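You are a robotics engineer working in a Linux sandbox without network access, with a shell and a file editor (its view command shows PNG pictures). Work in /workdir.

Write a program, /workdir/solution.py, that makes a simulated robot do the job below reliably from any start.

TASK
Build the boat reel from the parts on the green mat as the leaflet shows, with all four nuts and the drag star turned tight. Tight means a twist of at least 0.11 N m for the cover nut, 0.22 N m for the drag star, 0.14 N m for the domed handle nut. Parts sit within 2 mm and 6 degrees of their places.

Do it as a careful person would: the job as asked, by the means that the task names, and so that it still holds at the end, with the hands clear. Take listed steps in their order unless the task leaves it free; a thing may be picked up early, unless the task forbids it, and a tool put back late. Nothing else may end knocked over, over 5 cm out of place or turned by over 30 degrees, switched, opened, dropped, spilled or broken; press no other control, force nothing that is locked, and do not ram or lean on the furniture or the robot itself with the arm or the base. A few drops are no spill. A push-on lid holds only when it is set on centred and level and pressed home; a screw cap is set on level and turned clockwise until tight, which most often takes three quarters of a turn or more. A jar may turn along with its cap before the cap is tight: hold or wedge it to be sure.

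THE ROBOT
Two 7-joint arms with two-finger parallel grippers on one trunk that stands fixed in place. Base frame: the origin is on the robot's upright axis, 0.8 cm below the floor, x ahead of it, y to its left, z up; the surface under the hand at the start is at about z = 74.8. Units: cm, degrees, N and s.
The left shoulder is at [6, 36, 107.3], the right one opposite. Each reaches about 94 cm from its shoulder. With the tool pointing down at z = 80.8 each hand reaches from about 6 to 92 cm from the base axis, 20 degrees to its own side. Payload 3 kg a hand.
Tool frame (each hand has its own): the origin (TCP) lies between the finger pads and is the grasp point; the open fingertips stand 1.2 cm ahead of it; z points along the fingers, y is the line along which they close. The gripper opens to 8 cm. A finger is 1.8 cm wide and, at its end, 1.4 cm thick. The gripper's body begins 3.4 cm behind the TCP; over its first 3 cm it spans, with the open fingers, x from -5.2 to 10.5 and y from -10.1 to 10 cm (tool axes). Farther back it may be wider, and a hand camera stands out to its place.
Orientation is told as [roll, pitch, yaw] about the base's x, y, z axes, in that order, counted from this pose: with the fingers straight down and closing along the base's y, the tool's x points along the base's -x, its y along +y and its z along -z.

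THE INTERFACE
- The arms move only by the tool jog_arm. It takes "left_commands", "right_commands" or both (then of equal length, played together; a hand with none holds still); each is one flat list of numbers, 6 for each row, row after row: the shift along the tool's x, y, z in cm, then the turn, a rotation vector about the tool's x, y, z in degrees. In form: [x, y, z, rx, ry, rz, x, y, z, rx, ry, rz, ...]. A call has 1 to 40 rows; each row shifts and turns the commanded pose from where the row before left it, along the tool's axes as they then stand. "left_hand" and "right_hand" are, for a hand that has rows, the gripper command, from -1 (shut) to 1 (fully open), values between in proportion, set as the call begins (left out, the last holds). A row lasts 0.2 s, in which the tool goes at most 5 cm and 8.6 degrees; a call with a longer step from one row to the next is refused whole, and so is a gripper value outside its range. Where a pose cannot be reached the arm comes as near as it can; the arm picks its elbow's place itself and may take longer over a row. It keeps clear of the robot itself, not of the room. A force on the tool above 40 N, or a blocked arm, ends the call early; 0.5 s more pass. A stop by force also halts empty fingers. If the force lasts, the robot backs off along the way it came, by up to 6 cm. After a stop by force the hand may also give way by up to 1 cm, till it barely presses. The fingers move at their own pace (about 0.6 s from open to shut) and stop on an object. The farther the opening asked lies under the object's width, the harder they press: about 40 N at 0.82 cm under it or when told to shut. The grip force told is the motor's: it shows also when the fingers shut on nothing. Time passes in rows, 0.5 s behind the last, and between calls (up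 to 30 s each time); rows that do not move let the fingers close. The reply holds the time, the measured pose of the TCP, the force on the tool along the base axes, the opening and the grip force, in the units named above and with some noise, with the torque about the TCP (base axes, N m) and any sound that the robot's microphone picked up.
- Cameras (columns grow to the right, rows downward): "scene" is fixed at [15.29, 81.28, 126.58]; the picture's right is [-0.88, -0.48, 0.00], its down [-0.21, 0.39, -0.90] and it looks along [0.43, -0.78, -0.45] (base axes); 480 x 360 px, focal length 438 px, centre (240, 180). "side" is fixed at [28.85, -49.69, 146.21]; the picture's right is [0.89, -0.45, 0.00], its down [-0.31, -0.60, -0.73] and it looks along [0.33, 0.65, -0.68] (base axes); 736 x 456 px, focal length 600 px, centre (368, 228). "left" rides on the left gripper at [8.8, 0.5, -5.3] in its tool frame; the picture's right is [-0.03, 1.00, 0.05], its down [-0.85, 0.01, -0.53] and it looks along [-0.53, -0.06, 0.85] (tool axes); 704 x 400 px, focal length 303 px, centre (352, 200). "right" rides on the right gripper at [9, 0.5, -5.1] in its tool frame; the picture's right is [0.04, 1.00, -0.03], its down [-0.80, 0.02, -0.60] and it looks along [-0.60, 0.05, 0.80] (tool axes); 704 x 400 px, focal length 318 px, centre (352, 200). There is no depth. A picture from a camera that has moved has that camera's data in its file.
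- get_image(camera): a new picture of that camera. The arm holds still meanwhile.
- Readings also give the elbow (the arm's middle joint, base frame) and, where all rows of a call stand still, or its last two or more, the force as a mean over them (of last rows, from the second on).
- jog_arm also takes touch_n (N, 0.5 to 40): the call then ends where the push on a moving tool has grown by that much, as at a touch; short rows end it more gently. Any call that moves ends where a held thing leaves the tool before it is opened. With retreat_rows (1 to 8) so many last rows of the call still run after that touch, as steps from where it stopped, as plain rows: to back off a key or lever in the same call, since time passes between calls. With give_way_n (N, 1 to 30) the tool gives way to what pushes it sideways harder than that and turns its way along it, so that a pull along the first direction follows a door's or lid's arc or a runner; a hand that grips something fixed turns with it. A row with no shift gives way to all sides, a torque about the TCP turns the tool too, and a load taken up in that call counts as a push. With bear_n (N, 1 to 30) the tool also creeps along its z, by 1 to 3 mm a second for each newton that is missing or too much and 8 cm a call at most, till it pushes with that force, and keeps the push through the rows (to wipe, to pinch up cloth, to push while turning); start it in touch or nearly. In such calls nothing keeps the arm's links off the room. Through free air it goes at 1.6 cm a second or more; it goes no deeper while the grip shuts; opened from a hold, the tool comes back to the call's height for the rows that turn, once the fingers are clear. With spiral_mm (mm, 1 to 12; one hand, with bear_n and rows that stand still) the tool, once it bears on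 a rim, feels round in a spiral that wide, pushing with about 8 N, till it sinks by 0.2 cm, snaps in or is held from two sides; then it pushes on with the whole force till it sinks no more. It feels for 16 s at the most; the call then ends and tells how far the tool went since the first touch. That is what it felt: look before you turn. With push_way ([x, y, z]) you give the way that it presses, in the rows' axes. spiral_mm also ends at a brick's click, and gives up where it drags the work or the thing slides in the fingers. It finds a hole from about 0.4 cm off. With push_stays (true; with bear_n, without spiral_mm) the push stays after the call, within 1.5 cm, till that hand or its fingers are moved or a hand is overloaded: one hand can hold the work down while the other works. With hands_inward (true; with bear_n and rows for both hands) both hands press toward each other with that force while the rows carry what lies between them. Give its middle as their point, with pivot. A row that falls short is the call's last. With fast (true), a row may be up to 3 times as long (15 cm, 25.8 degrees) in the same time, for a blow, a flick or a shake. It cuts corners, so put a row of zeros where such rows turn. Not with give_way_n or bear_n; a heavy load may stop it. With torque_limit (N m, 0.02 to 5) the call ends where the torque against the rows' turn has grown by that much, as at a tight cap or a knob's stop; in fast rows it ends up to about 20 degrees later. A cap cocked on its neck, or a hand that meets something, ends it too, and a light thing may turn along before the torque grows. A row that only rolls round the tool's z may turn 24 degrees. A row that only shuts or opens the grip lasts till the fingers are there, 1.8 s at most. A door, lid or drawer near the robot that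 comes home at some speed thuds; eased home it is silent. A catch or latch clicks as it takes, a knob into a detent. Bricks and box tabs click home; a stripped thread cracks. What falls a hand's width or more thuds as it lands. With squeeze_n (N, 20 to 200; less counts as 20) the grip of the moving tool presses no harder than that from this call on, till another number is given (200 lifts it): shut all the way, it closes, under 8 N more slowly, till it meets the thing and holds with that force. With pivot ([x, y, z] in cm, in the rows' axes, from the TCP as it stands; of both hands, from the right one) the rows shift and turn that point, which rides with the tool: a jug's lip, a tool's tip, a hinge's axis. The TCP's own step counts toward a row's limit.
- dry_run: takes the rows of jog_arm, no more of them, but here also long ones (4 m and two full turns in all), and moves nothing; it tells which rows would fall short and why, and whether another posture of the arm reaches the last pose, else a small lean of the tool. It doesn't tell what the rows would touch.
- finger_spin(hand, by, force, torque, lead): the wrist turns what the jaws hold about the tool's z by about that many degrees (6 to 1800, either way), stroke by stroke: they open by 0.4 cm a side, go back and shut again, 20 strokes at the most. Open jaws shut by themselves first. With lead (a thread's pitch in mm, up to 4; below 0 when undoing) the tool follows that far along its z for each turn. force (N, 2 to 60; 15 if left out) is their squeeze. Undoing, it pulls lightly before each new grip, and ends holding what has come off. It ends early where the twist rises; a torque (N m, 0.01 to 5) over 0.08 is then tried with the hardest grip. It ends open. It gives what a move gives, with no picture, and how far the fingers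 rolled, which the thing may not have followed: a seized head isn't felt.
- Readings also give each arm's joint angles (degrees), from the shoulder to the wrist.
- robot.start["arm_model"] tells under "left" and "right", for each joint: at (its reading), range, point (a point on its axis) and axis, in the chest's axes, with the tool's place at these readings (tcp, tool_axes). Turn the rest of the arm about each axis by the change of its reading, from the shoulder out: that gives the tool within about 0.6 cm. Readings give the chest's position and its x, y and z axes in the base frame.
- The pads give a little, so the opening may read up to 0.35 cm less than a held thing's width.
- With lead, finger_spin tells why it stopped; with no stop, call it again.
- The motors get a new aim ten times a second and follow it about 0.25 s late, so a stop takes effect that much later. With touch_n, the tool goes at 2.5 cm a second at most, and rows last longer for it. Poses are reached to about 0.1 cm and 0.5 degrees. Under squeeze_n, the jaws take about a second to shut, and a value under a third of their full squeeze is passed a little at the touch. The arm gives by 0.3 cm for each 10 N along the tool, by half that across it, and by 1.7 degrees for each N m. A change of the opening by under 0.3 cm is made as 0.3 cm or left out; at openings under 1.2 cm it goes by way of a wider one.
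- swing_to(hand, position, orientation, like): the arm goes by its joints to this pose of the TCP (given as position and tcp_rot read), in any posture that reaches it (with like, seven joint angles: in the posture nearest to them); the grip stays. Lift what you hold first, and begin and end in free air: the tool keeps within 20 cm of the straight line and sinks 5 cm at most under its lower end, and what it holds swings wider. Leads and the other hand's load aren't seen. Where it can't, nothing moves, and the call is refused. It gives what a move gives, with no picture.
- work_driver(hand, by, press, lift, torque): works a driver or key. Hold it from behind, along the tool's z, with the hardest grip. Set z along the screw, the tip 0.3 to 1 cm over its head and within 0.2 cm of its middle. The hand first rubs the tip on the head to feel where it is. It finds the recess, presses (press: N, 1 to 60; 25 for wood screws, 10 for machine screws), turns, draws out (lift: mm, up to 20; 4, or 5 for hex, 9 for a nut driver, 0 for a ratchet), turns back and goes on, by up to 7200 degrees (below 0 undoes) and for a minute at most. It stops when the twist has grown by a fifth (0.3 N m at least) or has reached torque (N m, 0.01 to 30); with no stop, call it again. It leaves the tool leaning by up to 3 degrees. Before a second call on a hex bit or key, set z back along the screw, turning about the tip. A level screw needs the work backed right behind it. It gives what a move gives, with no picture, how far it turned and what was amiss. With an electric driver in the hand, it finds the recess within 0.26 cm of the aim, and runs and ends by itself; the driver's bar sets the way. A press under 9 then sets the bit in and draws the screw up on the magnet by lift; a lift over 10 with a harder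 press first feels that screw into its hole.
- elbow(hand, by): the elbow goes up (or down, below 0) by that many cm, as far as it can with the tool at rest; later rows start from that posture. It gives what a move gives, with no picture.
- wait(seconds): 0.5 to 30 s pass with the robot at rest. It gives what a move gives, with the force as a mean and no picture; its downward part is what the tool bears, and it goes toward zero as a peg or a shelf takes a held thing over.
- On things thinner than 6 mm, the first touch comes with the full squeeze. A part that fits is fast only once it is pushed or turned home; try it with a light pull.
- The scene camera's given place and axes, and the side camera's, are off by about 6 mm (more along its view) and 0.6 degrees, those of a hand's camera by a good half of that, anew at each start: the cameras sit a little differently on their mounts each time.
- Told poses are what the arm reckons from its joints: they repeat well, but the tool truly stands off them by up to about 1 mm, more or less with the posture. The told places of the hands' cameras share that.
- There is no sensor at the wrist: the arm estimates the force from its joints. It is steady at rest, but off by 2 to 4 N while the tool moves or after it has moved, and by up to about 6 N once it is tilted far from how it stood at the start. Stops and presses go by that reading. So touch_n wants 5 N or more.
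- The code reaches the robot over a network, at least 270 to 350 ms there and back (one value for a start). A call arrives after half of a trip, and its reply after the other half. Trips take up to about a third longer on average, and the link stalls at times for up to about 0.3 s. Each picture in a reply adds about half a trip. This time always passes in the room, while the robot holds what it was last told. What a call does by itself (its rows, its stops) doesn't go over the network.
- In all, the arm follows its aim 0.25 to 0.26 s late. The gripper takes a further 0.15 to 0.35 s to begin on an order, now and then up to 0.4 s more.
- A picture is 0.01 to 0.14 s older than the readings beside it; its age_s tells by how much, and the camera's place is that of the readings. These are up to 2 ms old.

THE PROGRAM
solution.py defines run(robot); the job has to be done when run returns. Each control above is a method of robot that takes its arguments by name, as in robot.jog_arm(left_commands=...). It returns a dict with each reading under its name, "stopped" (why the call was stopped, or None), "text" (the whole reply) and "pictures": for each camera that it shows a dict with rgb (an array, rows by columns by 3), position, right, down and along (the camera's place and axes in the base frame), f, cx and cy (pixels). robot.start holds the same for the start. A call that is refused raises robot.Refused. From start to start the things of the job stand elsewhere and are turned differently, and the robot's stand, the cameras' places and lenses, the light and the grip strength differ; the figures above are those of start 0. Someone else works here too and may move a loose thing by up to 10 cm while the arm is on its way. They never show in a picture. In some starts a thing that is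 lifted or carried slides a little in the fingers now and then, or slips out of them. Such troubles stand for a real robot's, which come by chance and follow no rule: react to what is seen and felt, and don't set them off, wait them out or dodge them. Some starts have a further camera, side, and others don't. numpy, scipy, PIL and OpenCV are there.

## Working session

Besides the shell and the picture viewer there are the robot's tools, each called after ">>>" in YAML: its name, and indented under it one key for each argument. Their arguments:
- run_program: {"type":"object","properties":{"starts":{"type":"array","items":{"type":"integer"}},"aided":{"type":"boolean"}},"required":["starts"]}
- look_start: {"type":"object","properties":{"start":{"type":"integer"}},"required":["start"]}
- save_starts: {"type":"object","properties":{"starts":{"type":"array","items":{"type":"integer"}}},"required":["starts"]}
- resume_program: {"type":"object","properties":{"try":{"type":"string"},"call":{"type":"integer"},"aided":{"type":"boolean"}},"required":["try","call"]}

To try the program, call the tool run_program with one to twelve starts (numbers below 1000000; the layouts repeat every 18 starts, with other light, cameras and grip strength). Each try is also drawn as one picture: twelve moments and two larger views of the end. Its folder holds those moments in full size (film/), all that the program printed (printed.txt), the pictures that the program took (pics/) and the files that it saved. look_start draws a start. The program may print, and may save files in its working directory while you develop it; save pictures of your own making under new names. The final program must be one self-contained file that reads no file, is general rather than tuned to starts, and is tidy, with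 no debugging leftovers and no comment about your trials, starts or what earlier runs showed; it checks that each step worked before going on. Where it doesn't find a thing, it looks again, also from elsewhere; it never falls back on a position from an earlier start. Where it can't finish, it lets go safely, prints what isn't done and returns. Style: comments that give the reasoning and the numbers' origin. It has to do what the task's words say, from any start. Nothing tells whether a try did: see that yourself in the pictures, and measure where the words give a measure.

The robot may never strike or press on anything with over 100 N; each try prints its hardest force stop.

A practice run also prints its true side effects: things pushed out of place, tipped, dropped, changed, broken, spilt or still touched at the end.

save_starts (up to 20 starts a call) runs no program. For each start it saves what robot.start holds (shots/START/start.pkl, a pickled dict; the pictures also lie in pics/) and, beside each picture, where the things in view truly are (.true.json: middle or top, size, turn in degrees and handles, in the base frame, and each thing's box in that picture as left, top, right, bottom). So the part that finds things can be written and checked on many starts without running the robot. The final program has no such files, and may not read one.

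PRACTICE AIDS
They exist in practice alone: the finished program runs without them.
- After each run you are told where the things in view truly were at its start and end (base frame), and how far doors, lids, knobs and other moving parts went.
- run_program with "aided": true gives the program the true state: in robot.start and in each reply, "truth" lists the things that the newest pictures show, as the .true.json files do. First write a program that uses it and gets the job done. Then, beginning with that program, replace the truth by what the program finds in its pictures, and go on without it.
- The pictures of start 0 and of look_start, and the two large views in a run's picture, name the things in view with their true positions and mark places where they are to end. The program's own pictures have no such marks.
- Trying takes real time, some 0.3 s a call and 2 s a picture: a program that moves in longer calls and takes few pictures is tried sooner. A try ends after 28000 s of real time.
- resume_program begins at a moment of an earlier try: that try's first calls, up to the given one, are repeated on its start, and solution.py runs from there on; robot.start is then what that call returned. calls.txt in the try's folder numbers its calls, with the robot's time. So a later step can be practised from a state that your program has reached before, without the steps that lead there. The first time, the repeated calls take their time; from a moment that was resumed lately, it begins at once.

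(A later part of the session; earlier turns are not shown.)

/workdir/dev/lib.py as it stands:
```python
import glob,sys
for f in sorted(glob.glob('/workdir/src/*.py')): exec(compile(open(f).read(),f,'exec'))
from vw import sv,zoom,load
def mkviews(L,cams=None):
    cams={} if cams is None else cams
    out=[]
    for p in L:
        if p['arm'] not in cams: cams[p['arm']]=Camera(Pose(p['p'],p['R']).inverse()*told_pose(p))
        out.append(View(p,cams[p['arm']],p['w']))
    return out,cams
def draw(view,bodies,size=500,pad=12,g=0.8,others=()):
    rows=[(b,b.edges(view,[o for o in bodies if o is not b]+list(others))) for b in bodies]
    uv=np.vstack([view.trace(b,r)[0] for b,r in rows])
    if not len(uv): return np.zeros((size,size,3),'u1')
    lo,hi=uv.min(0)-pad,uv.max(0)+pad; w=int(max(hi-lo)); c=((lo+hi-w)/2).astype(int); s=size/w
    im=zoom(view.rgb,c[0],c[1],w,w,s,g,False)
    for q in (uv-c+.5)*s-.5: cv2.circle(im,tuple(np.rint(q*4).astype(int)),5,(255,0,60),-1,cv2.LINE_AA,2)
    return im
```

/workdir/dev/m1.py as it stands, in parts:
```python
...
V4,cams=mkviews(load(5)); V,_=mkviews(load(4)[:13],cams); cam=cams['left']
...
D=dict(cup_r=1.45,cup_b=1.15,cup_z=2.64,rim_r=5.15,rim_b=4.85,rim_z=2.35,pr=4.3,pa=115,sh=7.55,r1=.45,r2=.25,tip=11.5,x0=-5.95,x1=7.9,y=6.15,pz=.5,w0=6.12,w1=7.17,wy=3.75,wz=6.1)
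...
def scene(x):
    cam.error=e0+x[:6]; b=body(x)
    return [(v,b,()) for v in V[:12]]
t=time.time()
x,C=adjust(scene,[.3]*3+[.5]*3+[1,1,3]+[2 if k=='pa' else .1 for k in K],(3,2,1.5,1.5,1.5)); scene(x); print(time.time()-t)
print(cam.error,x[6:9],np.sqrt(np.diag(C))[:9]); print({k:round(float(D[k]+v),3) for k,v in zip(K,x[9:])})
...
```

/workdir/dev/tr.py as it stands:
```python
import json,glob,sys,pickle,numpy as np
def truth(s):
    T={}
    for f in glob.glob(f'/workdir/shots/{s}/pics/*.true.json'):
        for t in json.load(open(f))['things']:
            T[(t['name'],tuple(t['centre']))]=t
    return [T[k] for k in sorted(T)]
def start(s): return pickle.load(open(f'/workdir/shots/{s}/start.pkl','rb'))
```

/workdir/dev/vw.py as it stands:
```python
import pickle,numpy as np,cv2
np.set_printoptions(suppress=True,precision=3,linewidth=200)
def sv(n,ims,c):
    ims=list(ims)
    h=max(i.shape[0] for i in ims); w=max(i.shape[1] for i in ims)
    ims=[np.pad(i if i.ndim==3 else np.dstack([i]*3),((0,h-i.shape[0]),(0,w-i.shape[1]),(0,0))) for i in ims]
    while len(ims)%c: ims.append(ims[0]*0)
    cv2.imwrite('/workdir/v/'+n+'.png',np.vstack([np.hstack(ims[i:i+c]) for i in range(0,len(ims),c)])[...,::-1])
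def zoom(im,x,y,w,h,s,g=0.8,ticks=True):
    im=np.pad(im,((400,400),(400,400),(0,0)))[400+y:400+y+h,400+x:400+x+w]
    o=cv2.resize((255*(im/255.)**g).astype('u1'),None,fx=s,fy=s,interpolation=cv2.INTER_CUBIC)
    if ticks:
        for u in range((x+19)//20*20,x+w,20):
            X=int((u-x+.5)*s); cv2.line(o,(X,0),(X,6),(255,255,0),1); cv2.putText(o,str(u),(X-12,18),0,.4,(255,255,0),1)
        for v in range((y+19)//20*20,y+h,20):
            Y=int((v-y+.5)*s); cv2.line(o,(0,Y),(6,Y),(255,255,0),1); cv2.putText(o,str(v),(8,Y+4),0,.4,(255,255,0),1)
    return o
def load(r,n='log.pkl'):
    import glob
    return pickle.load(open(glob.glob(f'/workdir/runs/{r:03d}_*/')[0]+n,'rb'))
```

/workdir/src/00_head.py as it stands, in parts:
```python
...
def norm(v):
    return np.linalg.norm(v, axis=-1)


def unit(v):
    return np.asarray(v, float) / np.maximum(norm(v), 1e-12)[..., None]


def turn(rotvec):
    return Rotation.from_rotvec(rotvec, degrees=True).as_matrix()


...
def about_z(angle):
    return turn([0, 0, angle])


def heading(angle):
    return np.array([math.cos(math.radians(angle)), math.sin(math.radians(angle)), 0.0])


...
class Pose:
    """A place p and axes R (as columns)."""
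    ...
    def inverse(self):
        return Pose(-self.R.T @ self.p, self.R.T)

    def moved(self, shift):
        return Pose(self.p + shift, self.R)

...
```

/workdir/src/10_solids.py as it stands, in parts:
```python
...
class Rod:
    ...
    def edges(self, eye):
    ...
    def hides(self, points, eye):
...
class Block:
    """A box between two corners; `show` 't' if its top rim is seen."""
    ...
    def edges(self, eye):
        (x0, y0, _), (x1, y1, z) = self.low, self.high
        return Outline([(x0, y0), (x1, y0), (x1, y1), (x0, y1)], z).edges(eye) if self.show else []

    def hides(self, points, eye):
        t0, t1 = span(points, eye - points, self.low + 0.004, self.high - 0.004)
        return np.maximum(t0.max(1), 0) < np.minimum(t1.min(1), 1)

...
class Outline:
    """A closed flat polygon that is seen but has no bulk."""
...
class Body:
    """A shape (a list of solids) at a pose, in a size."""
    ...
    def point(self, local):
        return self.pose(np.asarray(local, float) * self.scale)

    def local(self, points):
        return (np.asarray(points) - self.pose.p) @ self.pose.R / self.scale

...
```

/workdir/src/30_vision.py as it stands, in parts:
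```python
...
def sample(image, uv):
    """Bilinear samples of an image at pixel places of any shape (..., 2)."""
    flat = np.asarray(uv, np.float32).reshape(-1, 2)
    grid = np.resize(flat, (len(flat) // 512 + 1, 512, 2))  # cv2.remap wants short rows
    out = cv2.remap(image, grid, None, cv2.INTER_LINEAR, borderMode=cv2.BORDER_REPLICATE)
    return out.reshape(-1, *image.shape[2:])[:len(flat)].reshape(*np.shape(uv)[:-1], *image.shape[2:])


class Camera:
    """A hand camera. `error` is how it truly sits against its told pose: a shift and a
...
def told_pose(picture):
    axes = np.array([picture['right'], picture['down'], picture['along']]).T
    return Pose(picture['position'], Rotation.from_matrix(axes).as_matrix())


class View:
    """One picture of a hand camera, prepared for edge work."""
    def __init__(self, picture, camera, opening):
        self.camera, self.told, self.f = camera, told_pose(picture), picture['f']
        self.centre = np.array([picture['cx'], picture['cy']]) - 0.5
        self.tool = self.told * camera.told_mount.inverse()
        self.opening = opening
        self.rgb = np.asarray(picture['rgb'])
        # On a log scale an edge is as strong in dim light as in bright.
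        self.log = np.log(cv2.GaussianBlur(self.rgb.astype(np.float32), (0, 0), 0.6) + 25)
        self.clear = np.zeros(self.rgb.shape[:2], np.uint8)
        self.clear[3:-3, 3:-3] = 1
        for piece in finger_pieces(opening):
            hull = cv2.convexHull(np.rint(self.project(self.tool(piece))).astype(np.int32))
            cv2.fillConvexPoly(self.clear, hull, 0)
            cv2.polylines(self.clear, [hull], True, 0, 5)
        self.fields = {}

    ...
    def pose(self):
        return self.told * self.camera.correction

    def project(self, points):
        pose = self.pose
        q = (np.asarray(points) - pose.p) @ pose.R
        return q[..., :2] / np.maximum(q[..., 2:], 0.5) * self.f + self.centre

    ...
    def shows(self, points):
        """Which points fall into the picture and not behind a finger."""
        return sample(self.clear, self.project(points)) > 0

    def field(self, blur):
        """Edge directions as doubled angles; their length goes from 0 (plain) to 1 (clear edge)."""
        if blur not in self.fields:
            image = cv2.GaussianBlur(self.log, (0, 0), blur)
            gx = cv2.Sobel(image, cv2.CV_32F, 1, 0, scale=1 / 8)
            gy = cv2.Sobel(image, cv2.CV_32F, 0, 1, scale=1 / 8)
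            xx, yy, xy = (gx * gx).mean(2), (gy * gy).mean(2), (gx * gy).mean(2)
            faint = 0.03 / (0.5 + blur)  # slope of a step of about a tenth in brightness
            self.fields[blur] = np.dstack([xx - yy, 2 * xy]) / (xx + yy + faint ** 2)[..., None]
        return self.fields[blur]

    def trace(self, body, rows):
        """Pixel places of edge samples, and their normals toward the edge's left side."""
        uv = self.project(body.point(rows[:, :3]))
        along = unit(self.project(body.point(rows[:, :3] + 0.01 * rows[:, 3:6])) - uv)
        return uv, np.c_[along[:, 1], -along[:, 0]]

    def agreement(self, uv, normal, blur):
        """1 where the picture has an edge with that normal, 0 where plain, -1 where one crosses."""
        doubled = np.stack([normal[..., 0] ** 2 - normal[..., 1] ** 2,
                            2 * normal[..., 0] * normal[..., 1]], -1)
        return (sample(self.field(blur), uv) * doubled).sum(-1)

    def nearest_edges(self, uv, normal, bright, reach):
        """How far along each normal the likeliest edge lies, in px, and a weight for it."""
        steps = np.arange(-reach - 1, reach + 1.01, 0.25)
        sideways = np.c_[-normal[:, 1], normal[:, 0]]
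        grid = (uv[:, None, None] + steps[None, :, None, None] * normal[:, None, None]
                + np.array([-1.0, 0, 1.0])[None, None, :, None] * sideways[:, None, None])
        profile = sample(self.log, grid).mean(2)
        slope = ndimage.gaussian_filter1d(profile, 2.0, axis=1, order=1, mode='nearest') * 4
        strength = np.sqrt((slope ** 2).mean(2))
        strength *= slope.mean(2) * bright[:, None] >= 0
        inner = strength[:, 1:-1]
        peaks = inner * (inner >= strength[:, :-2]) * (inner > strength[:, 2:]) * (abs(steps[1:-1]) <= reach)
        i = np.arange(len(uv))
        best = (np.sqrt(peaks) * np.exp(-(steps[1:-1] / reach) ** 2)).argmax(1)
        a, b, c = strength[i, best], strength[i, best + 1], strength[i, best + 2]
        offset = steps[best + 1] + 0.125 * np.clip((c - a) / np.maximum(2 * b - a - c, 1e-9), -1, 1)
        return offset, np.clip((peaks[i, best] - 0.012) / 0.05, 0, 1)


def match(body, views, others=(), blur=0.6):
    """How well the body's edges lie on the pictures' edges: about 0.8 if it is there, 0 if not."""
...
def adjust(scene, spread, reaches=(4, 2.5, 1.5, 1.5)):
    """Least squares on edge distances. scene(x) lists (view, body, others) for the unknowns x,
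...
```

View /workdir/v/a.png

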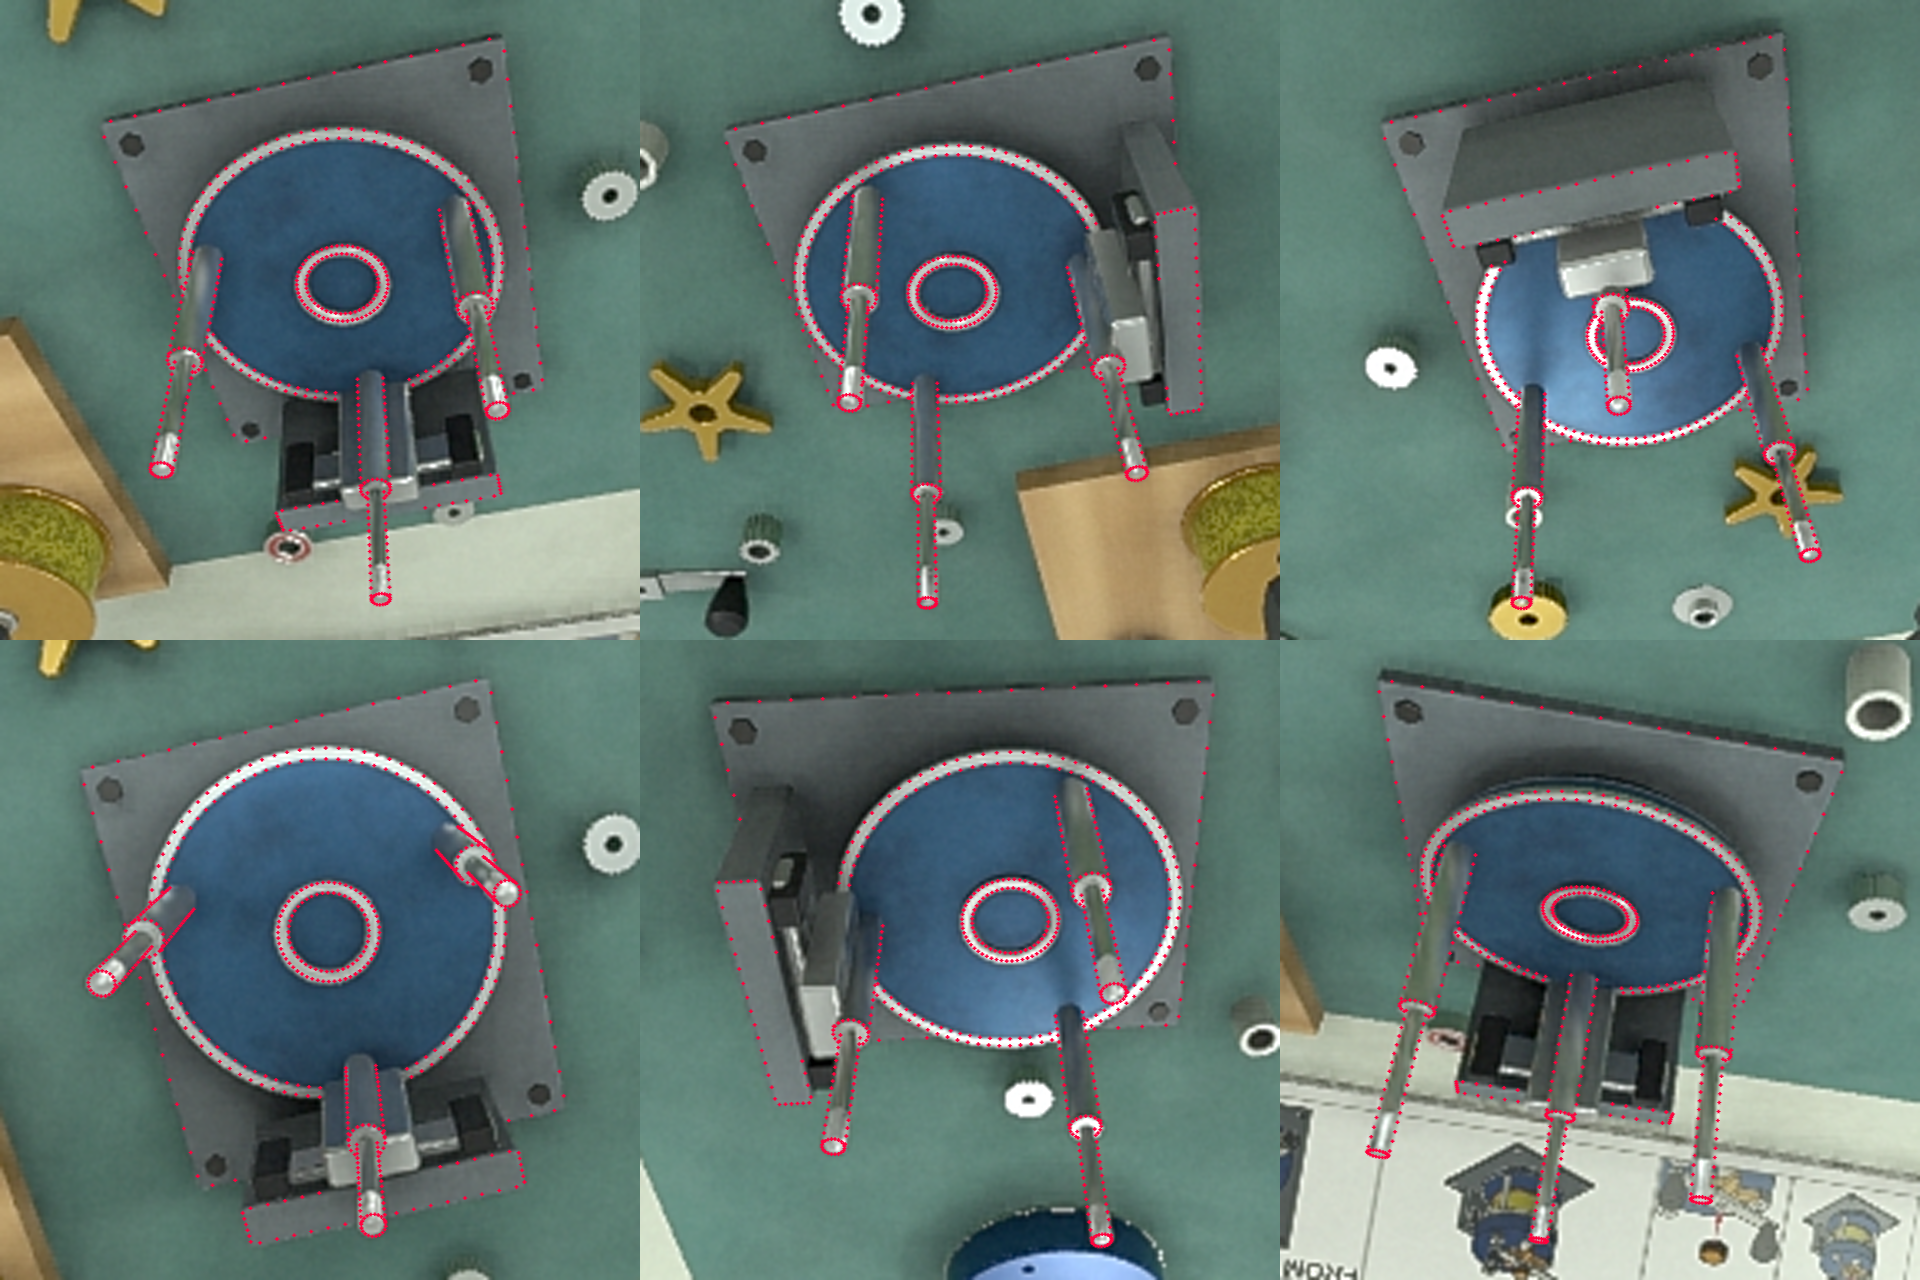

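```bash
cd /workdir && python3 - <<'E'
s=open('src/30_vision.py').read()
s=s.replace("""        # On a log scale an edge is as strong in dim light as in bright.
        self.log = np.log(cv2.GaussianBlur(self.rgb.astype(np.float32), (0, 0), 0.6) + 25)
""","""        self.smooth = cv2.GaussianBlur(self.rgb.astype(np.float32), (0, 0), 0.6)
""")
s=s.replace("""            image = cv2.GaussianBlur(self.log, (0, 0), blur)
""","""            # On a log scale an edge is as strong in dim light as in bright.
            image = np.log(cv2.GaussianBlur(self.smooth, (0, 0), blur) + 25)
""")
s=s.replace("""        profile = sample(self.log, grid).mean(2)
""","""        profile = sample(self.smooth, grid).mean(2)
        profile /= profile.mean(1, keepdims=True) + 25
""")
open('src/30_vision.py','w').write(s)
E
cat >> dev/lib.py <<'E'
def adjust_shape(scene, spread, reaches=(3,2.5,2,1.5,1.5,1.5)):
    spread = np.asarray(spread, float); x=np.zeros(len(spread))
    def allrows(v,b): return np.vstack([e for s in b.shape for e in s.edges(b.local(v.pose.p))])
    for reach in reaches:
        found=[]
        for v,b,others in scene(x):
            rows=allrows(v,b); P=b.point(rows[:,:3]); m=v.shows(P)
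            for o in (b,*others): m&=~o.hides(P,v.pose.p)
            uv,n=v.trace(b,rows[m]); found.append((m,n,*v.nearest_edges(uv,n,rows[m,6],reach),rows))
        def across(y):
            o=[]
            for (v,b,_),f in zip(scene(y),found):
                r=allrows(v,b); r=r if len(r)==len(f[0]) else f[4]
                o.append((v.project(b.point(r[f[0],:3]))*f[1]).sum(1))
            return np.concatenate(o)
        here=across(x); J=np.array([(across(x+1e-5*e)-here)/1e-5 for e in np.eye(len(x))]).T
        off=np.concatenate([f[2] for f in found]); st=np.concatenate([f[3] for f in found]); step=np.zeros(len(x))
        for width in np.geomspace(reach,max(.4,reach/5),6):
            w=st/(1+((off-J@step)/width)**2)**2/.25; N=J.T@(J*w[:,None])+np.diag(spread**-2.)
            step=np.linalg.solve(N,J.T@(w*off)-x/spread**2)
        x=x+step
    return x,np.linalg.inv(N)
def measure(name,fn,D,p,yaw,s,views,sp=.1,freez=1e-4):
    K=list(D)
    def body(x): return Body(fn({k:D[k]+v for k,v in zip(K,x[4:])}),Pose(np.array(p)+x[:3],about_z(yaw+x[3])),s)
    b=body(np.zeros(4+len(K))); views=[v for v in views if len(b.edges(v))>15]
    x,C=adjust_shape(lambda x:(lambda b:[(v,b,()) for v in views])(body(x)),[1,1,freez,3]+[2 if k.startswith('a_') else sp for k in K])
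    b=body(x); print(name,len(views),b.pose.p,round(b.pose.yaw,2),'match %.2f'%match(b,views),{k:round(float(D[k]+v),3) for k,v in zip(K,x[4:])})
    views.sort(key=lambda v:-len(b.edges(v))/norm(v.pose.p-b.pose.p)**2)
    return b,views
E
cd dev; sed -i 's/x,C=adjust(/x,C=adjust_shape(/; /^for v in V:/,$d' m1.py; cat >> m1.py <<'E'
A=V+[v for v in V4[2:20]]; ims=[]
def near(p,d=24): return [v for v in A if norm(v.pose.p-p)<d]
def go(name,fn,D,p,yaw=0,d=24,**k):
    p=np.array([*p,73.13]); b,vs=measure(name,fn,D,p,yaw,s,near(p,d),**k); ims.extend(draw(v,[b],330,6) for v in vs[:2])
ring=lambda d:[Rod(d['r'],0,d['h'],'TsH',bores=[(0,0,d['b'])])]
go('gear',ring,dict(r=1.7,h=1,b=.47),(44.8,25.2))
go('sleeve',ring,dict(r=.74,h=1.7,b=.55),(52.2,24.9))
go('pinion',ring,dict(r=.72,h=1.5,b=.42),(53.2,6.9))
go('nut',ring,dict(r=.8,h=1.2,b=.25),(59.3,29.0))
go('dome',lambda d:[Rod(d['r'],0,d['h'],'ts')],dict(r=.95,h=1.1),(55.5,-4.7))
go('plate',lambda d:[Rod(d['R'],0,d['t'],'T'),Rod(d['r'],d['t'],d['h'],'tH',bores=[(0,0,d['b'])])],dict(R=1.5,t=.2,r=.72,h=.9,b=.55),(44.2,17.1))
def holes(d): return [(*(heading(a)[:2]*d['pr']),d['hr']) for a in (0,d['a_'],-d['a_'])]
go('cover',lambda d:[Rod(d['R'],0,d['h'],'tsh',bores=holes(d)+[(d['dx'],d['dy'],d['dr'])]),Rod(d['kr'],d['h'],d['kh'],'Ts')],dict(R=5.13,h=2.5,pr=4.3,hr=.28,a_=115,dx=-2.4,dy=0,dr=.8,kr=1.0,kh=3.78),(56.1,40.5),183)
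go('bridge',lambda d:[Rod(d['R'],0,d['h'],'TH',bores=holes(d)+[(0,0,d['cr'])]),Rod(d['r1'],d['h'],d['h1'],'st',(d['dx'],d['dy'])),Rod(.38,d['h1'],6.3,'',(d['dx'],d['dy'])),Rod(d['r3'],6.3,d['h3'],'st',(d['dx'],d['dy']))],dict(R=5.12,h=.35,pr=4.3,hr=.28,a_=115,dx=-2.4,dy=0,cr=.5,r1=.45,h1=5.6,r3=.25,h3=7.35),(39.7,40.1),157,d=20)
sv('a',ims,6)
E
python3 m1.py
```

```text
2.304046869277954
[-0.019 -0.095  0.511 -0.03   0.462 -0.326] [-0.028  0.008  0.143] [0.009 0.011 0.044 0.022 0.023 0.035 0.002 0.002 0.043]
{'cup_r': 1.488, 'cup_b': 1.147, 'cup_z': 2.782, 'rim_r': 5.172, 'rim_b': 4.844, 'rim_z': 2.44, 'pr': 4.276, 'pa': 115.123, 'sh': 7.667, 'r1': 0.447, 'r2': 0.232, 'tip': 11.514, 'x0': -5.935, 'x1': 7.92, 'y': 6.133, 'pz': 0.573, 'w0': 6.089, 'w1': 7.209, 'wy': 3.744, 'wz': 6.163}
[0.73, 0.72, 0.72, 0.74, 0.73, 0.7, 0.75, 0.74, 0.76, 0.79, 0.72, 0.69, 0.58]
gear 7 [44.754 25.248 73.13 ] -0.0 match 0.46 {'r': 1.842, 'h': 0.993, 'b': 0.497}
sleeve 7 [52.256 24.941 73.13 ] -0.0 match 0.90 {'r': 0.748, 'h': 1.639, 'b': 0.493}
pinion 4 [53.142  6.938 73.13 ] -0.0 match 0.56 {'r': 0.764, 'h': 1.538, 'b': 0.492}
nut 4 [59.389 29.026 73.13 ] -0.0 match 0.83 {'r': 0.854, 'h': 1.212, 'b': 0.259}
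dome 2 [55.427 -4.642 73.13 ] -0.0 match 0.81 {'r': 0.996, 'h': 1.29}
plate 6 [44.218 17.121 73.13 ] 0.0 match 0.87 {'R': 1.475, 't': 0.156, 'r': 0.705, 'h': 0.818, 'b': 0.504}
cover 6 [56.129 40.518 73.13 ] -176.78 match 0.89 {'R': 5.114, 'h': 2.6, 'pr': 4.275, 'hr': 0.257, 'a_': 115.021, 'dx': -2.621, 'dy': -0.002, 'dr': 0.783, 'kr': 1.082, 'kh': 3.756}
bridge 1 [39.684 40.204 73.13 ] 157.03 match 0.88 {'R': 5.178, 'h': 0.39, 'pr': 4.326, 'hr': 0.283, 'a_': 115.014, 'dx': -2.4, 'dy': 0.0, 'cr': 0.5, 'r1': 0.45, 'h1': 5.6, 'r3': 0.25, 'h3': 7.35}
```

View /workdir/v/a.png

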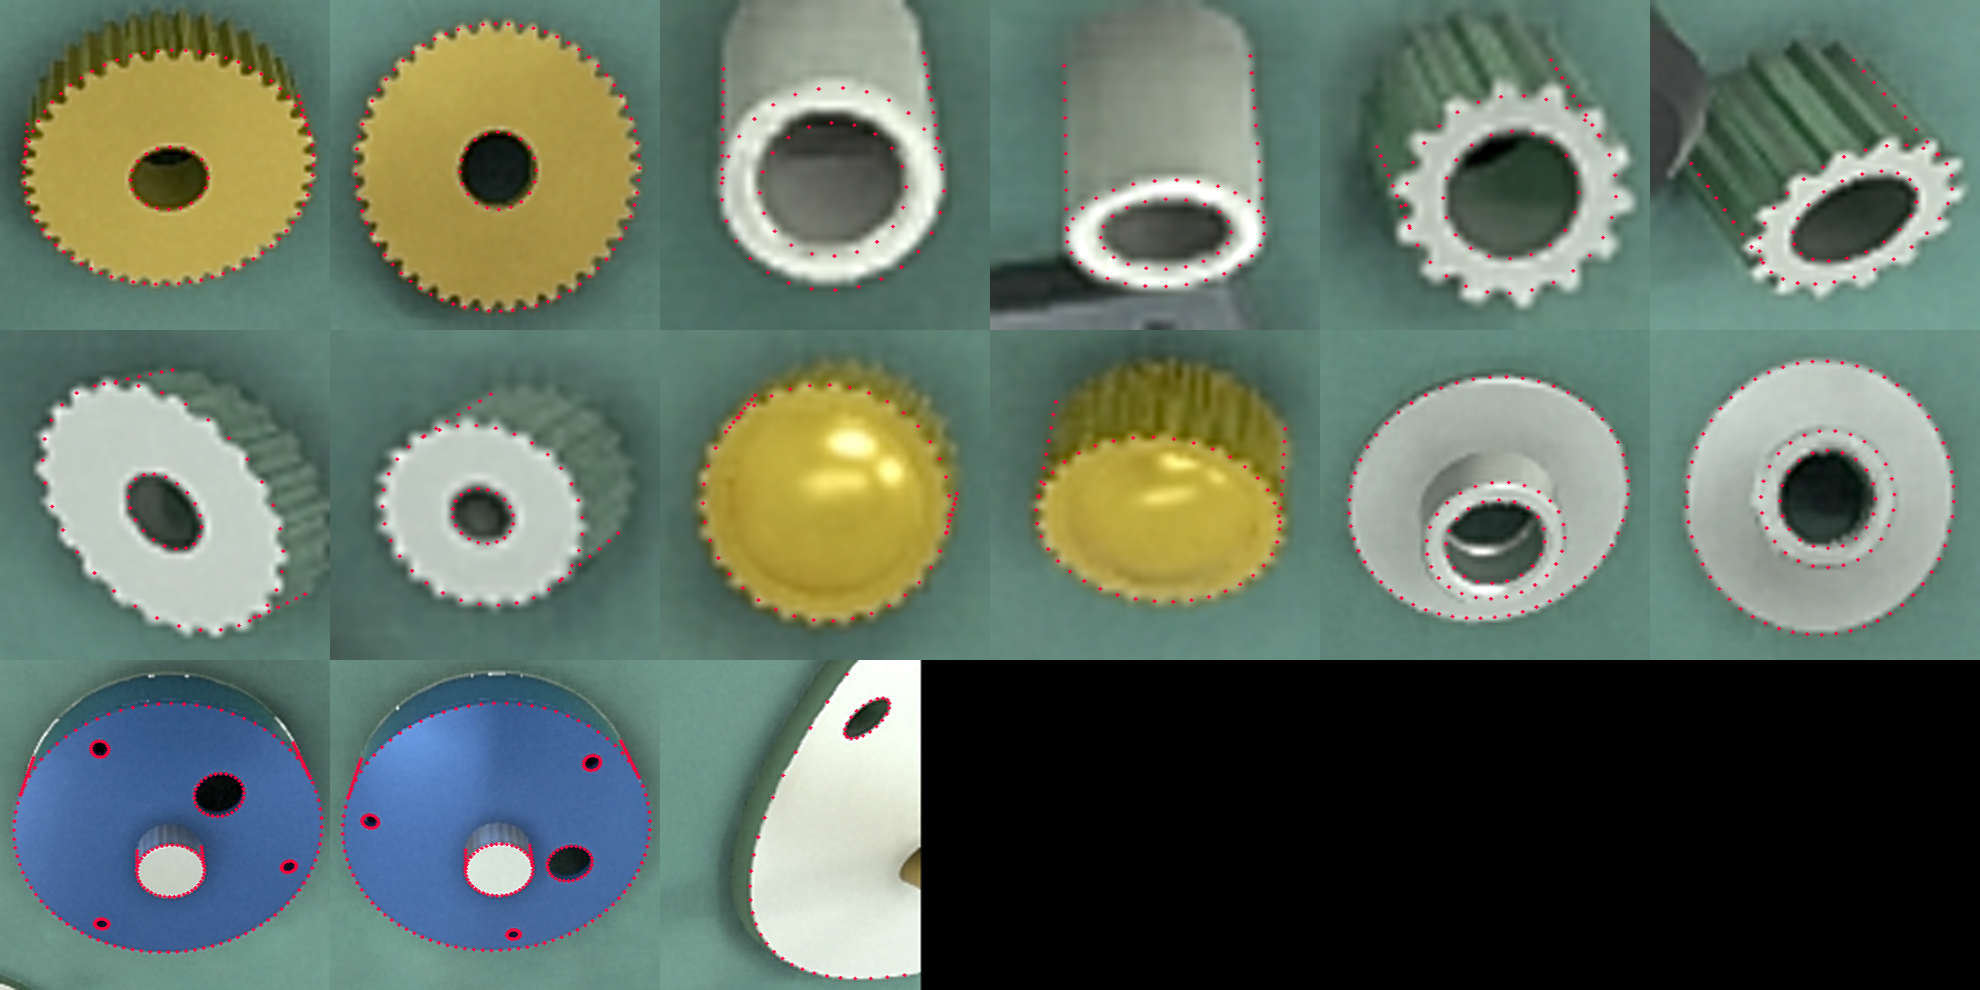

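```bash
cd /workdir/dev && python3 - <<'E'
from lib import *
from tr import *
d=start(0)
for n in('left','right'):
    m=d['arm_model'][n]; P=np.array(m['point']); A=np.array(m['axis']); t=np.array(m['tcp'])
    print(norm(P[3]-P[1]),norm(P[4]-P[3]),np.degrees(np.arccos(abs(unit(P[4]-P[3])@A[4]))),(t-P[5])@A[6],norm(np.cross(t-P[5],A[6])))
def posture(tool,sh,side):
    z=tool.R[:,2]; fore=unit((tool.p-sh)*[1,1,0])
    for _ in range(8):
        out=unit(fore-z*(fore@z)); W=tool.p-20.7*z-8.8*out
        r=norm(W-sh); line=(W-sh)/r
        bend=math.degrees(math.acos(np.clip((r*r+39.28**2-32.66**2)/(2*r*39.28),-1,1)))+12.13
        fore=unit(fore+3*turn(unit(np.cross(UP,line))*bend)@line)
    x=tool.R[:,0]
    q7=side*math.degrees(math.atan2(np.cross(-x,out)@z,-x@out))
    return r,math.degrees(math.acos(fore@z)),q7
for p in load(4)[:11]+load(4)[30:]+load(5)[::2]:
    side=1 if p['arm']=='left' else -1
    print(p['arm'],np.round(posture(Pose(p['p'],p['R']),np.array([6,36*side,107.3]),side),1),p['q'])
E
```

```text
32.66239121681081 39.27617853101292 12.11381314500407 -20.702727 8.795098665610807
32.65954225031331 39.278986748642076 12.119988812157738 20.69947 8.802506291667683
left [62.1 93.7 11.5] [ 6.6 28.2  7.8 87.8  3.3 93.5 13.6]
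left [43.  39.5 16.8] [  8.7   6.7   8.1 133.9  -1.2  39.5  17.8]
left [ 43.3  39.9 -33.7] [  2.7   7.1   8.8 133.4  -1.5  40.  -32.5]
left [ 46.9  42.1 -81.6] [ -2.6  12.5  11.1 125.9  -3.8  42.1 -79.1]
left [  51.6   45.4 -125.8] [  -6.7   19.9   16.4  115.4   -8.1   45.8 -120.6]
left [  54.6   47.9 -167.9] [  -9.7   25.7   23.9  108.1  -13.5   48.9 -159.2]
left [ 51.6  57.8 -51.1] [ 15.1  19.6   6.4 115.4 -29.8  58.7 -49.6]
left [58.8 77.8 11.1] [13.1 29.4  0.  97.3  5.7 77.9 11. ]
left [47.1 42.1 70.6] [ 26.   12.6  -5.5 125.6   2.1  42.1  69.4]
left [ 52.3  46.2 119.6] [ 30.6  20.5 -11.6 113.9   5.6  46.3 115.9]
left [ 49.9  44.8 115. ] [ 37.1  18.  -11.7 119.7 -10.6  44.1 111.7]
right [61.6 32.5 40.7] [ 32.2  46.2  -3.   89.2 -10.3  32.2  38.5]
right [ 63.3  39.1 -27.1] [ 14.5  49.7  16.2  83.4 -12.5  39.7 -16.9]
right [71.9 83.1  2.1] [27.  74.8  9.  27.3 -7.6 83.4  3.8]
right [55.5  5.  20. ] [ 31.6  39.2  -0.1 106.1 -15.7   5.   20. ]
right [  41.    49.8 -116.7] [  37.6  -10.6   -7.5  138.1   68.4   48.6 -116.2]
right [  41.    49.8 -116.7] [  37.6  -10.6   -7.5  138.1   68.4   48.6 -116.2]
left [ 24.5  20.2 164.2] [-23.  -80.   82.4 163.3  83.1  58.6  82.4]
right [  41.    49.8 -116.7] [  37.6  -10.6   -7.5  138.1   68.4   48.6 -116.2]
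left [ 24.5  20.2 164.2] [-23.  -80.   82.4 163.3  83.1  58.6  82.4]
right [  41.    49.8 -116.7] [  37.6  -10.6   -7.5  138.1   68.4   48.6 -116.2]
left [ 24.6  20.6 138.5] [-22.9 -78.2  81.9 163.2  81.7  57.2  57.6]
left [35.5 12.4  4.7] [  2.8  19.1   1.9 148.5  -2.5  12.3   6.8]
left [39.6 25.5 -4.3] [ -3.   13.9  -1.6 140.6   0.4  25.5  -5. ]
left [52.7 64.1 -2.4] [ -2.1  28.   -1.8 113.   -1.   64.   -3.1]
left [  42.7   27.6 -146.3] [ -28.1   18.8   20.1  134.3  -13.8   28.4 -136.8]
left [  26.7   21.2 -168.3] [ -13.9   -5.9    5.9  164.4    1.8   21.3 -169.4]
left [ 35.5  50.8 -12.2] [-36.8   5.8  35.  148.2 -15.7  51.6  -8.9]
left [47.1 55.1  7.1] [-25.3  33.9  37.2 125.  -17.   56.7  24.8]
left [49.8 57.  13.1] [-17.   38.2  39.  119.6 -15.8  57.7  32.9]
left [56.6 63.8 21.2] [ -3.7  46.6  38.9 103.5 -14.8  63.7  41. ]
left [63.9 73.1 25.3] [  6.1  57.   36.3  81.8 -15.1  73.   42.1]
right [62.5 32.  39.2] [31.  48.9 -3.2 86.7 -9.6 31.7 36.8]
right [ 56.3  54.8 -56. ] [ 21.8  15.9  18.9 104.4   3.1  54.3 -52. ]
left [  44.9   44.4 -121.9] [-61.3  77.3  82.6 131.2 -59.2  35.8 -37. ]
left [  44.9   44.4 -121.9] [-61.3  77.3  82.6 131.2 -59.2  35.8 -37. ]
left [  44.9   44.4 -121.9] [-61.3  77.3  82.6 131.2 -59.2  35.8 -37. ]
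```

```bash
cd /workdir && cat > src/20_models.py <<'E'
# ---------------------------------------------------------------- the reel's parts
# Sizes were measured from close pictures and are those of a reel whose posts stand 4.28 cm from
# its axis; the whole kit comes a few percent larger or smaller, which the fit of the frame
# tells. Each shape has its origin under its middle, z up, x toward the reel's foot.

POSTS = [heading(a)[:2] * 4.28 for a in (0, 115, -115)]
SHAFT = (-2.62, 0.0)  # the drive shaft stands opposite the foot

FRAME = [Rod(1.49, 2.4, 2.78, 'TH', bores=[(0, 0, 1.15)]),  # the bearing's cup
         Rod(5.17, 2.3, 2.44, 'TH', bores=[(0, 0, 4.84)]),  # bright rim of the side plate
         Rod(5.1, 0.5, 2.35),
         Block((-5.94, -6.13, 0), (7.92, 6.13, 0.57), 't'),  # the stand's base
         Block((6.09, -3.74, 0), (7.21, 3.74, 6.16), 't'),  # its upright
         Block((4.55, -1.2, 2), (5.6, 1.2, 7.2)), Block((5.3, -3.3, 3), (6.2, 3.3, 5.7))]  # the foot
for post in POSTS:
    FRAME += [Rod(0.447, 2.4, 7.67, 'Ts', post), Rod(0.235, 7.67, 11.55, 's', post)]


def star_outline():
    return [(heading(72 * k) * r + heading(72 * k + 90) * w)[:2]
            for k in range(5) for r, w in ((0.95, -0.47), (2.7, -0.22), (2.7, 0.22), (0.95, 0.47))]


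class Kind:
    """A sort of part: its shape, the rims (height, radii) it is first recognised by, and a ring
    (radius, height) on its top whose colour tells it from others."""

    def __init__(self, name, shape, rims, paint, colour, period=None, anchor=0.0):
        self.name, self.shape, self.rims, self.paint, self.colour = name, shape, rims, paint, colour
        self.period = period  # degrees after which it looks the same; None if it is round
        self.anchor = anchor  # x of the middle of the rims and of the ring


def ring(r, height, bore, show='TsH'):
    return Rod(r, 0, height, show, bores=[(0, 0, bore)])


BEARING = Kind('bearing', [ring(1.1, 1.0, 0.48, 'tsH')], (1.0, [1.1, 0.48]), (0.8, 1.0), 'red')
SPOOL = Kind('spool', [Rod(0.45, 0, 1.1), Rod(3.5, 1.1, 1.3, 't'), Rod(3.15, 1.3, 4.8, 's'),
                       Rod(3.5, 4.8, 5.0, 't'), Rod(0.45, 5.2, 7.25, 's')],
             (5.0, [3.5]), (2.5, 5.0), 'gold')
BRIDGE = Kind('bridge', [Rod(5.13, 0, 0.4, 'tH', bores=[(0, 0, 0.5)] + [(*p, 0.27) for p in POSTS]),
                         Rod(0.45, 0.4, 5.7, 's', SHAFT), Rod(0.4, 5.7, 6.3, '', SHAFT),
                         Rod(0.24, 6.3, 7.35, 's', SHAFT)],
              (0.4, [5.13, 0.5]), (3.5, 0.4), 'steel', period=360)
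RATCHET = Kind('ratchet wheel', [ring(1.3, 0.4, 0.5, 'th')], (0.4, [1.3]), (0.85, 0.4), 'dark')
PINION = Kind('pinion', [ring(0.77, 1.5, 0.49, 'tH')], (1.5, [0.77, 0.49]), (0.62, 1.5), 'steel')
GEAR = Kind('drive gear', [ring(1.84, 1.0, 0.5, 'tH')], (1.0, [1.82, 0.5]), (1.2, 1.0), 'gold')
DISC = Kind('drag disc', [ring(1.6, 0.2, 0.5, 'th')], (0.2, [1.6]), (1.1, 0.2), 'dark')
PLATE = Kind('pressure plate', [Rod(1.48, 0, 0.18, 't'), Rod(0.71, 0.18, 0.86, 'tH', bores=[(0, 0, 0.5)])],
             (0.18, [1.48]), (1.15, 0.18), 'steel')
COVER = Kind('gear cover', [Rod(5.12, 0, 2.6, 'tsh', bores=[(*SHAFT, 0.78)] + [(*p, 0.26) for p in POSTS]),
                            Rod(1.08, 2.6, 3.77, 'Ts')],
             (2.6, [5.12]), (3.6, 2.6), 'blue', period=360)
NUT = Kind('cover nut', [Rod(0.6, 0, 0.3), Rod(0.85, 0.3, 1.2, 'tH', bores=[(0, 0, 0.26)])],
           (1.2, [0.85, 0.26]), (0.56, 1.2), 'steel')
SLEEVE = Kind('spacer sleeve', [ring(0.745, 1.67, 0.51, 'tsbH')], (1.67, [0.745, 0.51]), (0.63, 1.67), 'steel')
STAR = Kind('drag star', [ring(1.0, 1.0, 0.47, 'H'), Outline(star_outline(), 1.0)],
            (1.0, [0.47]), (0.75, 1.0), 'gold', period=72)
HANDLE = Kind('handle', [Block((-1.15, -0.85, 0), (1.15, 0.85, 0.6), 't'),
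                         Rod(0.95, 0.4, 2.5, 't', (4.6, 0)), Rod(0.95, 0.4, 2.5, 't', (-4.6, 0))],
              (2.5, [0.95]), (0.5, 2.9), 'dark', period=360, anchor=4.6)
CAP = Kind('handle nut', [Rod(1.0, 0, 1.28, 'ts')], (1.28, [1.0]), (0.6, 1.35), 'gold')


# ---------------------------------------------------------------- the hand

def finger_pieces(opening):
    """Corners, in the tool frame, of convex pieces that cover the two fingers."""
    half, pieces = opening / 2, []
    for side in (-1, 1):
        tip = [(x, side * (half + y), z) for x in (-0.9, 0.9) for y in (-0.15, 1.3) for z in (-0.6, 1.2)]
        neck = [(x, side * (half + y), z) for x in (-1.05, 1.05)
                for y, z in ((0.7, -0.5), (1.6, -0.5), (1.5, -3.6), (2.7, -2.0), (2.7, -3.6))]
        pieces += [np.array(tip), np.array(neck)]
    return pieces


E
cat > src/35_search.py <<'E'
def refine(body, views, others=(), rise=0.0, lean=0.0, spin=0.0, grow=0.0, reaches=(3, 2, 1.5)):
    """Fits the body to the views. It may always shift sideways; rise (cm), lean and spin (degrees)
    and grow (share of its size) say how far it may change in those ways."""
    spread = np.array([1.0, 1.0, rise, lean, lean, spin, grow])
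    free = spread > 0

    def changed(x):
        y = np.zeros(7)
        y[free] = x
        R = body.pose.R @ turn(y[3:6])
        return Body(body.shape, Pose(body.pose.p + y[:3], R), body.scale * (1 + y[6]))

    def scene(x):
        trial = changed(x)
        return [(view, trial, others) for view in views]

    return changed(adjust(scene, spread[free], reaches)[0])


def grid(reach, step, heights=(0,)):
    """Shifts on a level square grid."""
    line = np.arange(-int(reach / step), int(reach / step) + 1) * step
    return np.array(list(itertools.product(line, line, heights)))


def scan(bodies, views, shifts, others=(), blur=1.0):
    """Tries each of the bodies at each shift; returns the best match and the body so placed."""
    best = (-np.inf, bodies[0])
    for body in bodies:
        total, count = np.zeros(len(shifts)), 5
        for view in views:
            rows = body.edges(view, others)
            rows = rows[::len(rows) * len(shifts) // 200000 + 1]
            uv = view.project(body.point(rows[:, :3])[None] + shifts[:, None])
            total += (view.agreement(uv, view.trace(body, rows)[1], blur) * sample(view.clear, uv)).sum(1)
            count += len(rows)
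        if total.max() / count > best[0]:
            best = (total.max() / count, body.at(body.pose.moved(shifts[total.argmax()])))
    return best


class Plan:
    """A view redrawn as seen from straight above. Level circles at any height are circles in it."""

    def __init__(self, view, level, middle, half, cell):
        self.eye, self.level, self.cell = view.pose.p, level, cell
        line = np.arange(-half, half, cell)
        x, y = np.meshgrid(middle[0] + line, middle[1] + line)
        self.points = np.dstack([x, y, np.full_like(x, level)])
        self.seen = view.shows(self.points)
        image = np.log(cv2.GaussianBlur(sample(view.smooth, view.project(self.points)), (0, 0), 0.6) + 25)
        gx = cv2.Sobel(image, cv2.CV_32F, 1, 0, scale=1 / 8)
        gy = cv2.Sobel(image, cv2.CV_32F, 0, 1, scale=1 / 8)
        xx, yy, xy = (gx * gx).mean(2), (gy * gy).mean(2), (gx * gy).mean(2)
        self.field = [part * self.seen / (xx + yy + 0.03 ** 2) for part in (xx - yy, 2 * xy)]

    def circles(self, z, radii, least, most=12):
        """(score, middle) of the places where concentric circles of these radii lie at height z."""
        grown = (self.eye[2] - self.level) / (self.eye[2] - z)
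        radii = np.array(radii) * grown / self.cell
        n = int(radii.max()) + 2
        y, x = np.mgrid[-n:n + 1, -n:n + 1]
        rings = [np.maximum(0, 1 - abs(np.hypot(x, y) - r)) for r in radii]
        kernel, angle = np.mean([r / r.sum() for r in rings], axis=0), 2 * np.arctan2(y, x)
        score = (cv2.filter2D(self.field[0], -1, kernel * np.cos(angle), borderType=cv2.BORDER_CONSTANT)
                 + cv2.filter2D(self.field[1], -1, kernel * np.sin(angle), borderType=cv2.BORDER_CONSTANT))
        peaks = (score >= cv2.dilate(score, np.ones((9, 9)))) & (score > least)
        found = zip(score[peaks], self.eye + (self.points[peaks] - self.eye) / grown)
        return sorted(found, key=lambda f: -f[0])[:most]


def find_frame(view, level):
    """The reel's frame in one view, as (match, body). Its size stands in for the unknown height."""
    plan = Plan(view, level + 2.4, (65, view.pose.p[1] / 3), 45, 0.15)
    seeds = [(score, middle, scale) for scale in np.arange(0.88, 1.1, 0.02)
             for score, middle in plan.circles(level + 2.4, np.array([5.17, 4.84]) * scale, 0.15, 2)]
    best = (0.0, None)
    for _, middle, scale in sorted(seeds, key=lambda seed: -seed[0])[:6]:
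        turned = [Body(FRAME, Pose(middle - 2.4 * scale * UP, about_z(yaw)), scale) for yaw in range(0, 360, 5)]
        body = refine(scan(turned, [view], grid(0, 1))[1], [view], spin=5, grow=0.03)
        best = max(best, (match(body, [view]), body), key=lambda b: b[0])
    return best


E
cat > dev/t_frame.py <<'E'
from lib import *
from tr import *
import time,pickle
DOWN=np.diag([-1.,1,-1]); out={}; ims=[]
for s in range(18):
    d=start(s); res=[]; t=time.time(); T=truth(s); z=np.mean([t_['foot_top_z'][0] for t_ in T if t_['name'] in('cover nut','gear bridge','drag star','pinion gear')])
    for a in('left','right'):
        tool=Pose(d[a+'_position'],Rotation.from_euler('xyz',d[a+'_tcp_rot'],degrees=True).as_matrix()@DOWN)
        p=d['pictures'][a]; v=View(p,Camera(tool.inverse()*told_pose(p)),8)
        res.append(find_frame(v,z))
    print(s,[(round(m,2),b and np.round(b.pose.p[:2],1).tolist(),b and round(b.pose.yaw,1)) for m,b in res],round(time.time()-t,1))
    b=max(res,key=lambda r:r[0])[1]; out[s]=(b.pose.p,b.pose.yaw)
    X,Y=np.meshgrid(np.arange(35,-32,-.2),np.arange(45,-55,-.2),indexing='ij'); P=b.pose(np.dstack([X,Y,0*X]))
    p=d['pictures']['side']; q=(P-p['position']); uv=np.dstack([q@p['right'],q@p['down']])/(q@p['along'])[...,None]*p['f']+[p['cx'],p['cy']]
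    im=sample(p['rgb'],uv).copy()
    for k in (-20,0,20): cv2.line(im,(0,int((35-k)*5)),(500,int((35-k)*5)),(255,0,0),1)
    for k in (-30,0,30): cv2.line(im,(int((45-k)*5),0),(int((45-k)*5),500),(255,0,0),1)
    ims.append(im)
pickle.dump(out,open('frames.pkl','wb')); sv('a',ims[:16],4)
A=[]
for s,(p,yaw) in out.items():
    for t in truth(s): A.append([*(about_z(-yaw)@(t['centre']-p))[:2],min(norm(np.array(t['centre'][:2])-[6,y]) for y in(36,-36))])
A=np.array(A); print(A.min(0),A.max(0),np.sort(A[:,2])[-14:])
E
cd dev; python3 t_frame.py
```

```text
0 [(0.72, [63.8, 14.8], 11.0), (0.76, [63.0, 14.7], 10.9)] 2.8
1 [(0.7, [70.0, 9.3], 10.0), (0.77, [70.1, 8.9], 10.6)] 3.0
2 [(0.74, [62.8, 6.0], 5.9), (0.74, [63.1, 6.1], 6.3)] 2.9
3 [(0.69, [61.8, -1.8], -5.4), (0.73, [62.0, -1.3], -5.3)] 2.8
4 [(0.68, [61.2, 20.5], 10.9), (0.72, [61.4, 20.6], 11.4)] 2.9
5 [(0.77, [57.7, 10.8], 3.8), (0.79, [57.7, 10.3], 3.2)] 2.7
6 [(0.28, [86.9, 5.5], -77.1), (0.6, [72.2, -9.5], -10.9)] 2.8
7 [(0.29, [71.1, 30.9], -21.4), (0.76, [65.0, 1.3], -6.9)] 2.9
8 [(0.75, [70.6, 4.5], 5.4), (0.71, [70.5, 5.2], 5.8)] 2.9
9 [(0.7, [61.7, -12.1], -8.3), (0.61, [62.4, -12.3], -7.5)] 2.9
10 [(0.69, [60.1, 8.3], -3.2), (0.73, [60.5, 8.1], -3.0)] 2.9
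11 [(0.66, [64.8, 24.3], 14.3), (0.74, [64.6, 24.5], 14.3)] 2.9
12 [(0.64, [65.2, 15.7], 12.7), (0.74, [65.5, 15.0], 11.8)] 2.8
13 [(0.76, [73.5, 12.5], 14.3), (0.76, [74.3, 11.5], 14.5)] 2.7
14 [(0.73, [59.4, 5.6], 8.1), (0.71, [59.4, 5.8], 7.8)] 2.8
15 [(0.65, [77.9, -1.7], 14.9), (0.33, [75.5, 24.8], 86.5)] 2.7
16 [(0.74, [65.0, 3.4], -9.8), (0.71, [65.6, 3.4], -9.6)] 2.9
17 [(0.73, [67.0, -1.7], -0.0), (0.71, [67.8, -1.8], -0.0)] 2.9
[-23.349 -34.598  31.424] [17.486 30.702 87.781] [80.388 80.682 81.172 81.722 82.631 82.712 82.806 83.544 84.94  85.653 86.096 86.309 86.933 87.781]
```

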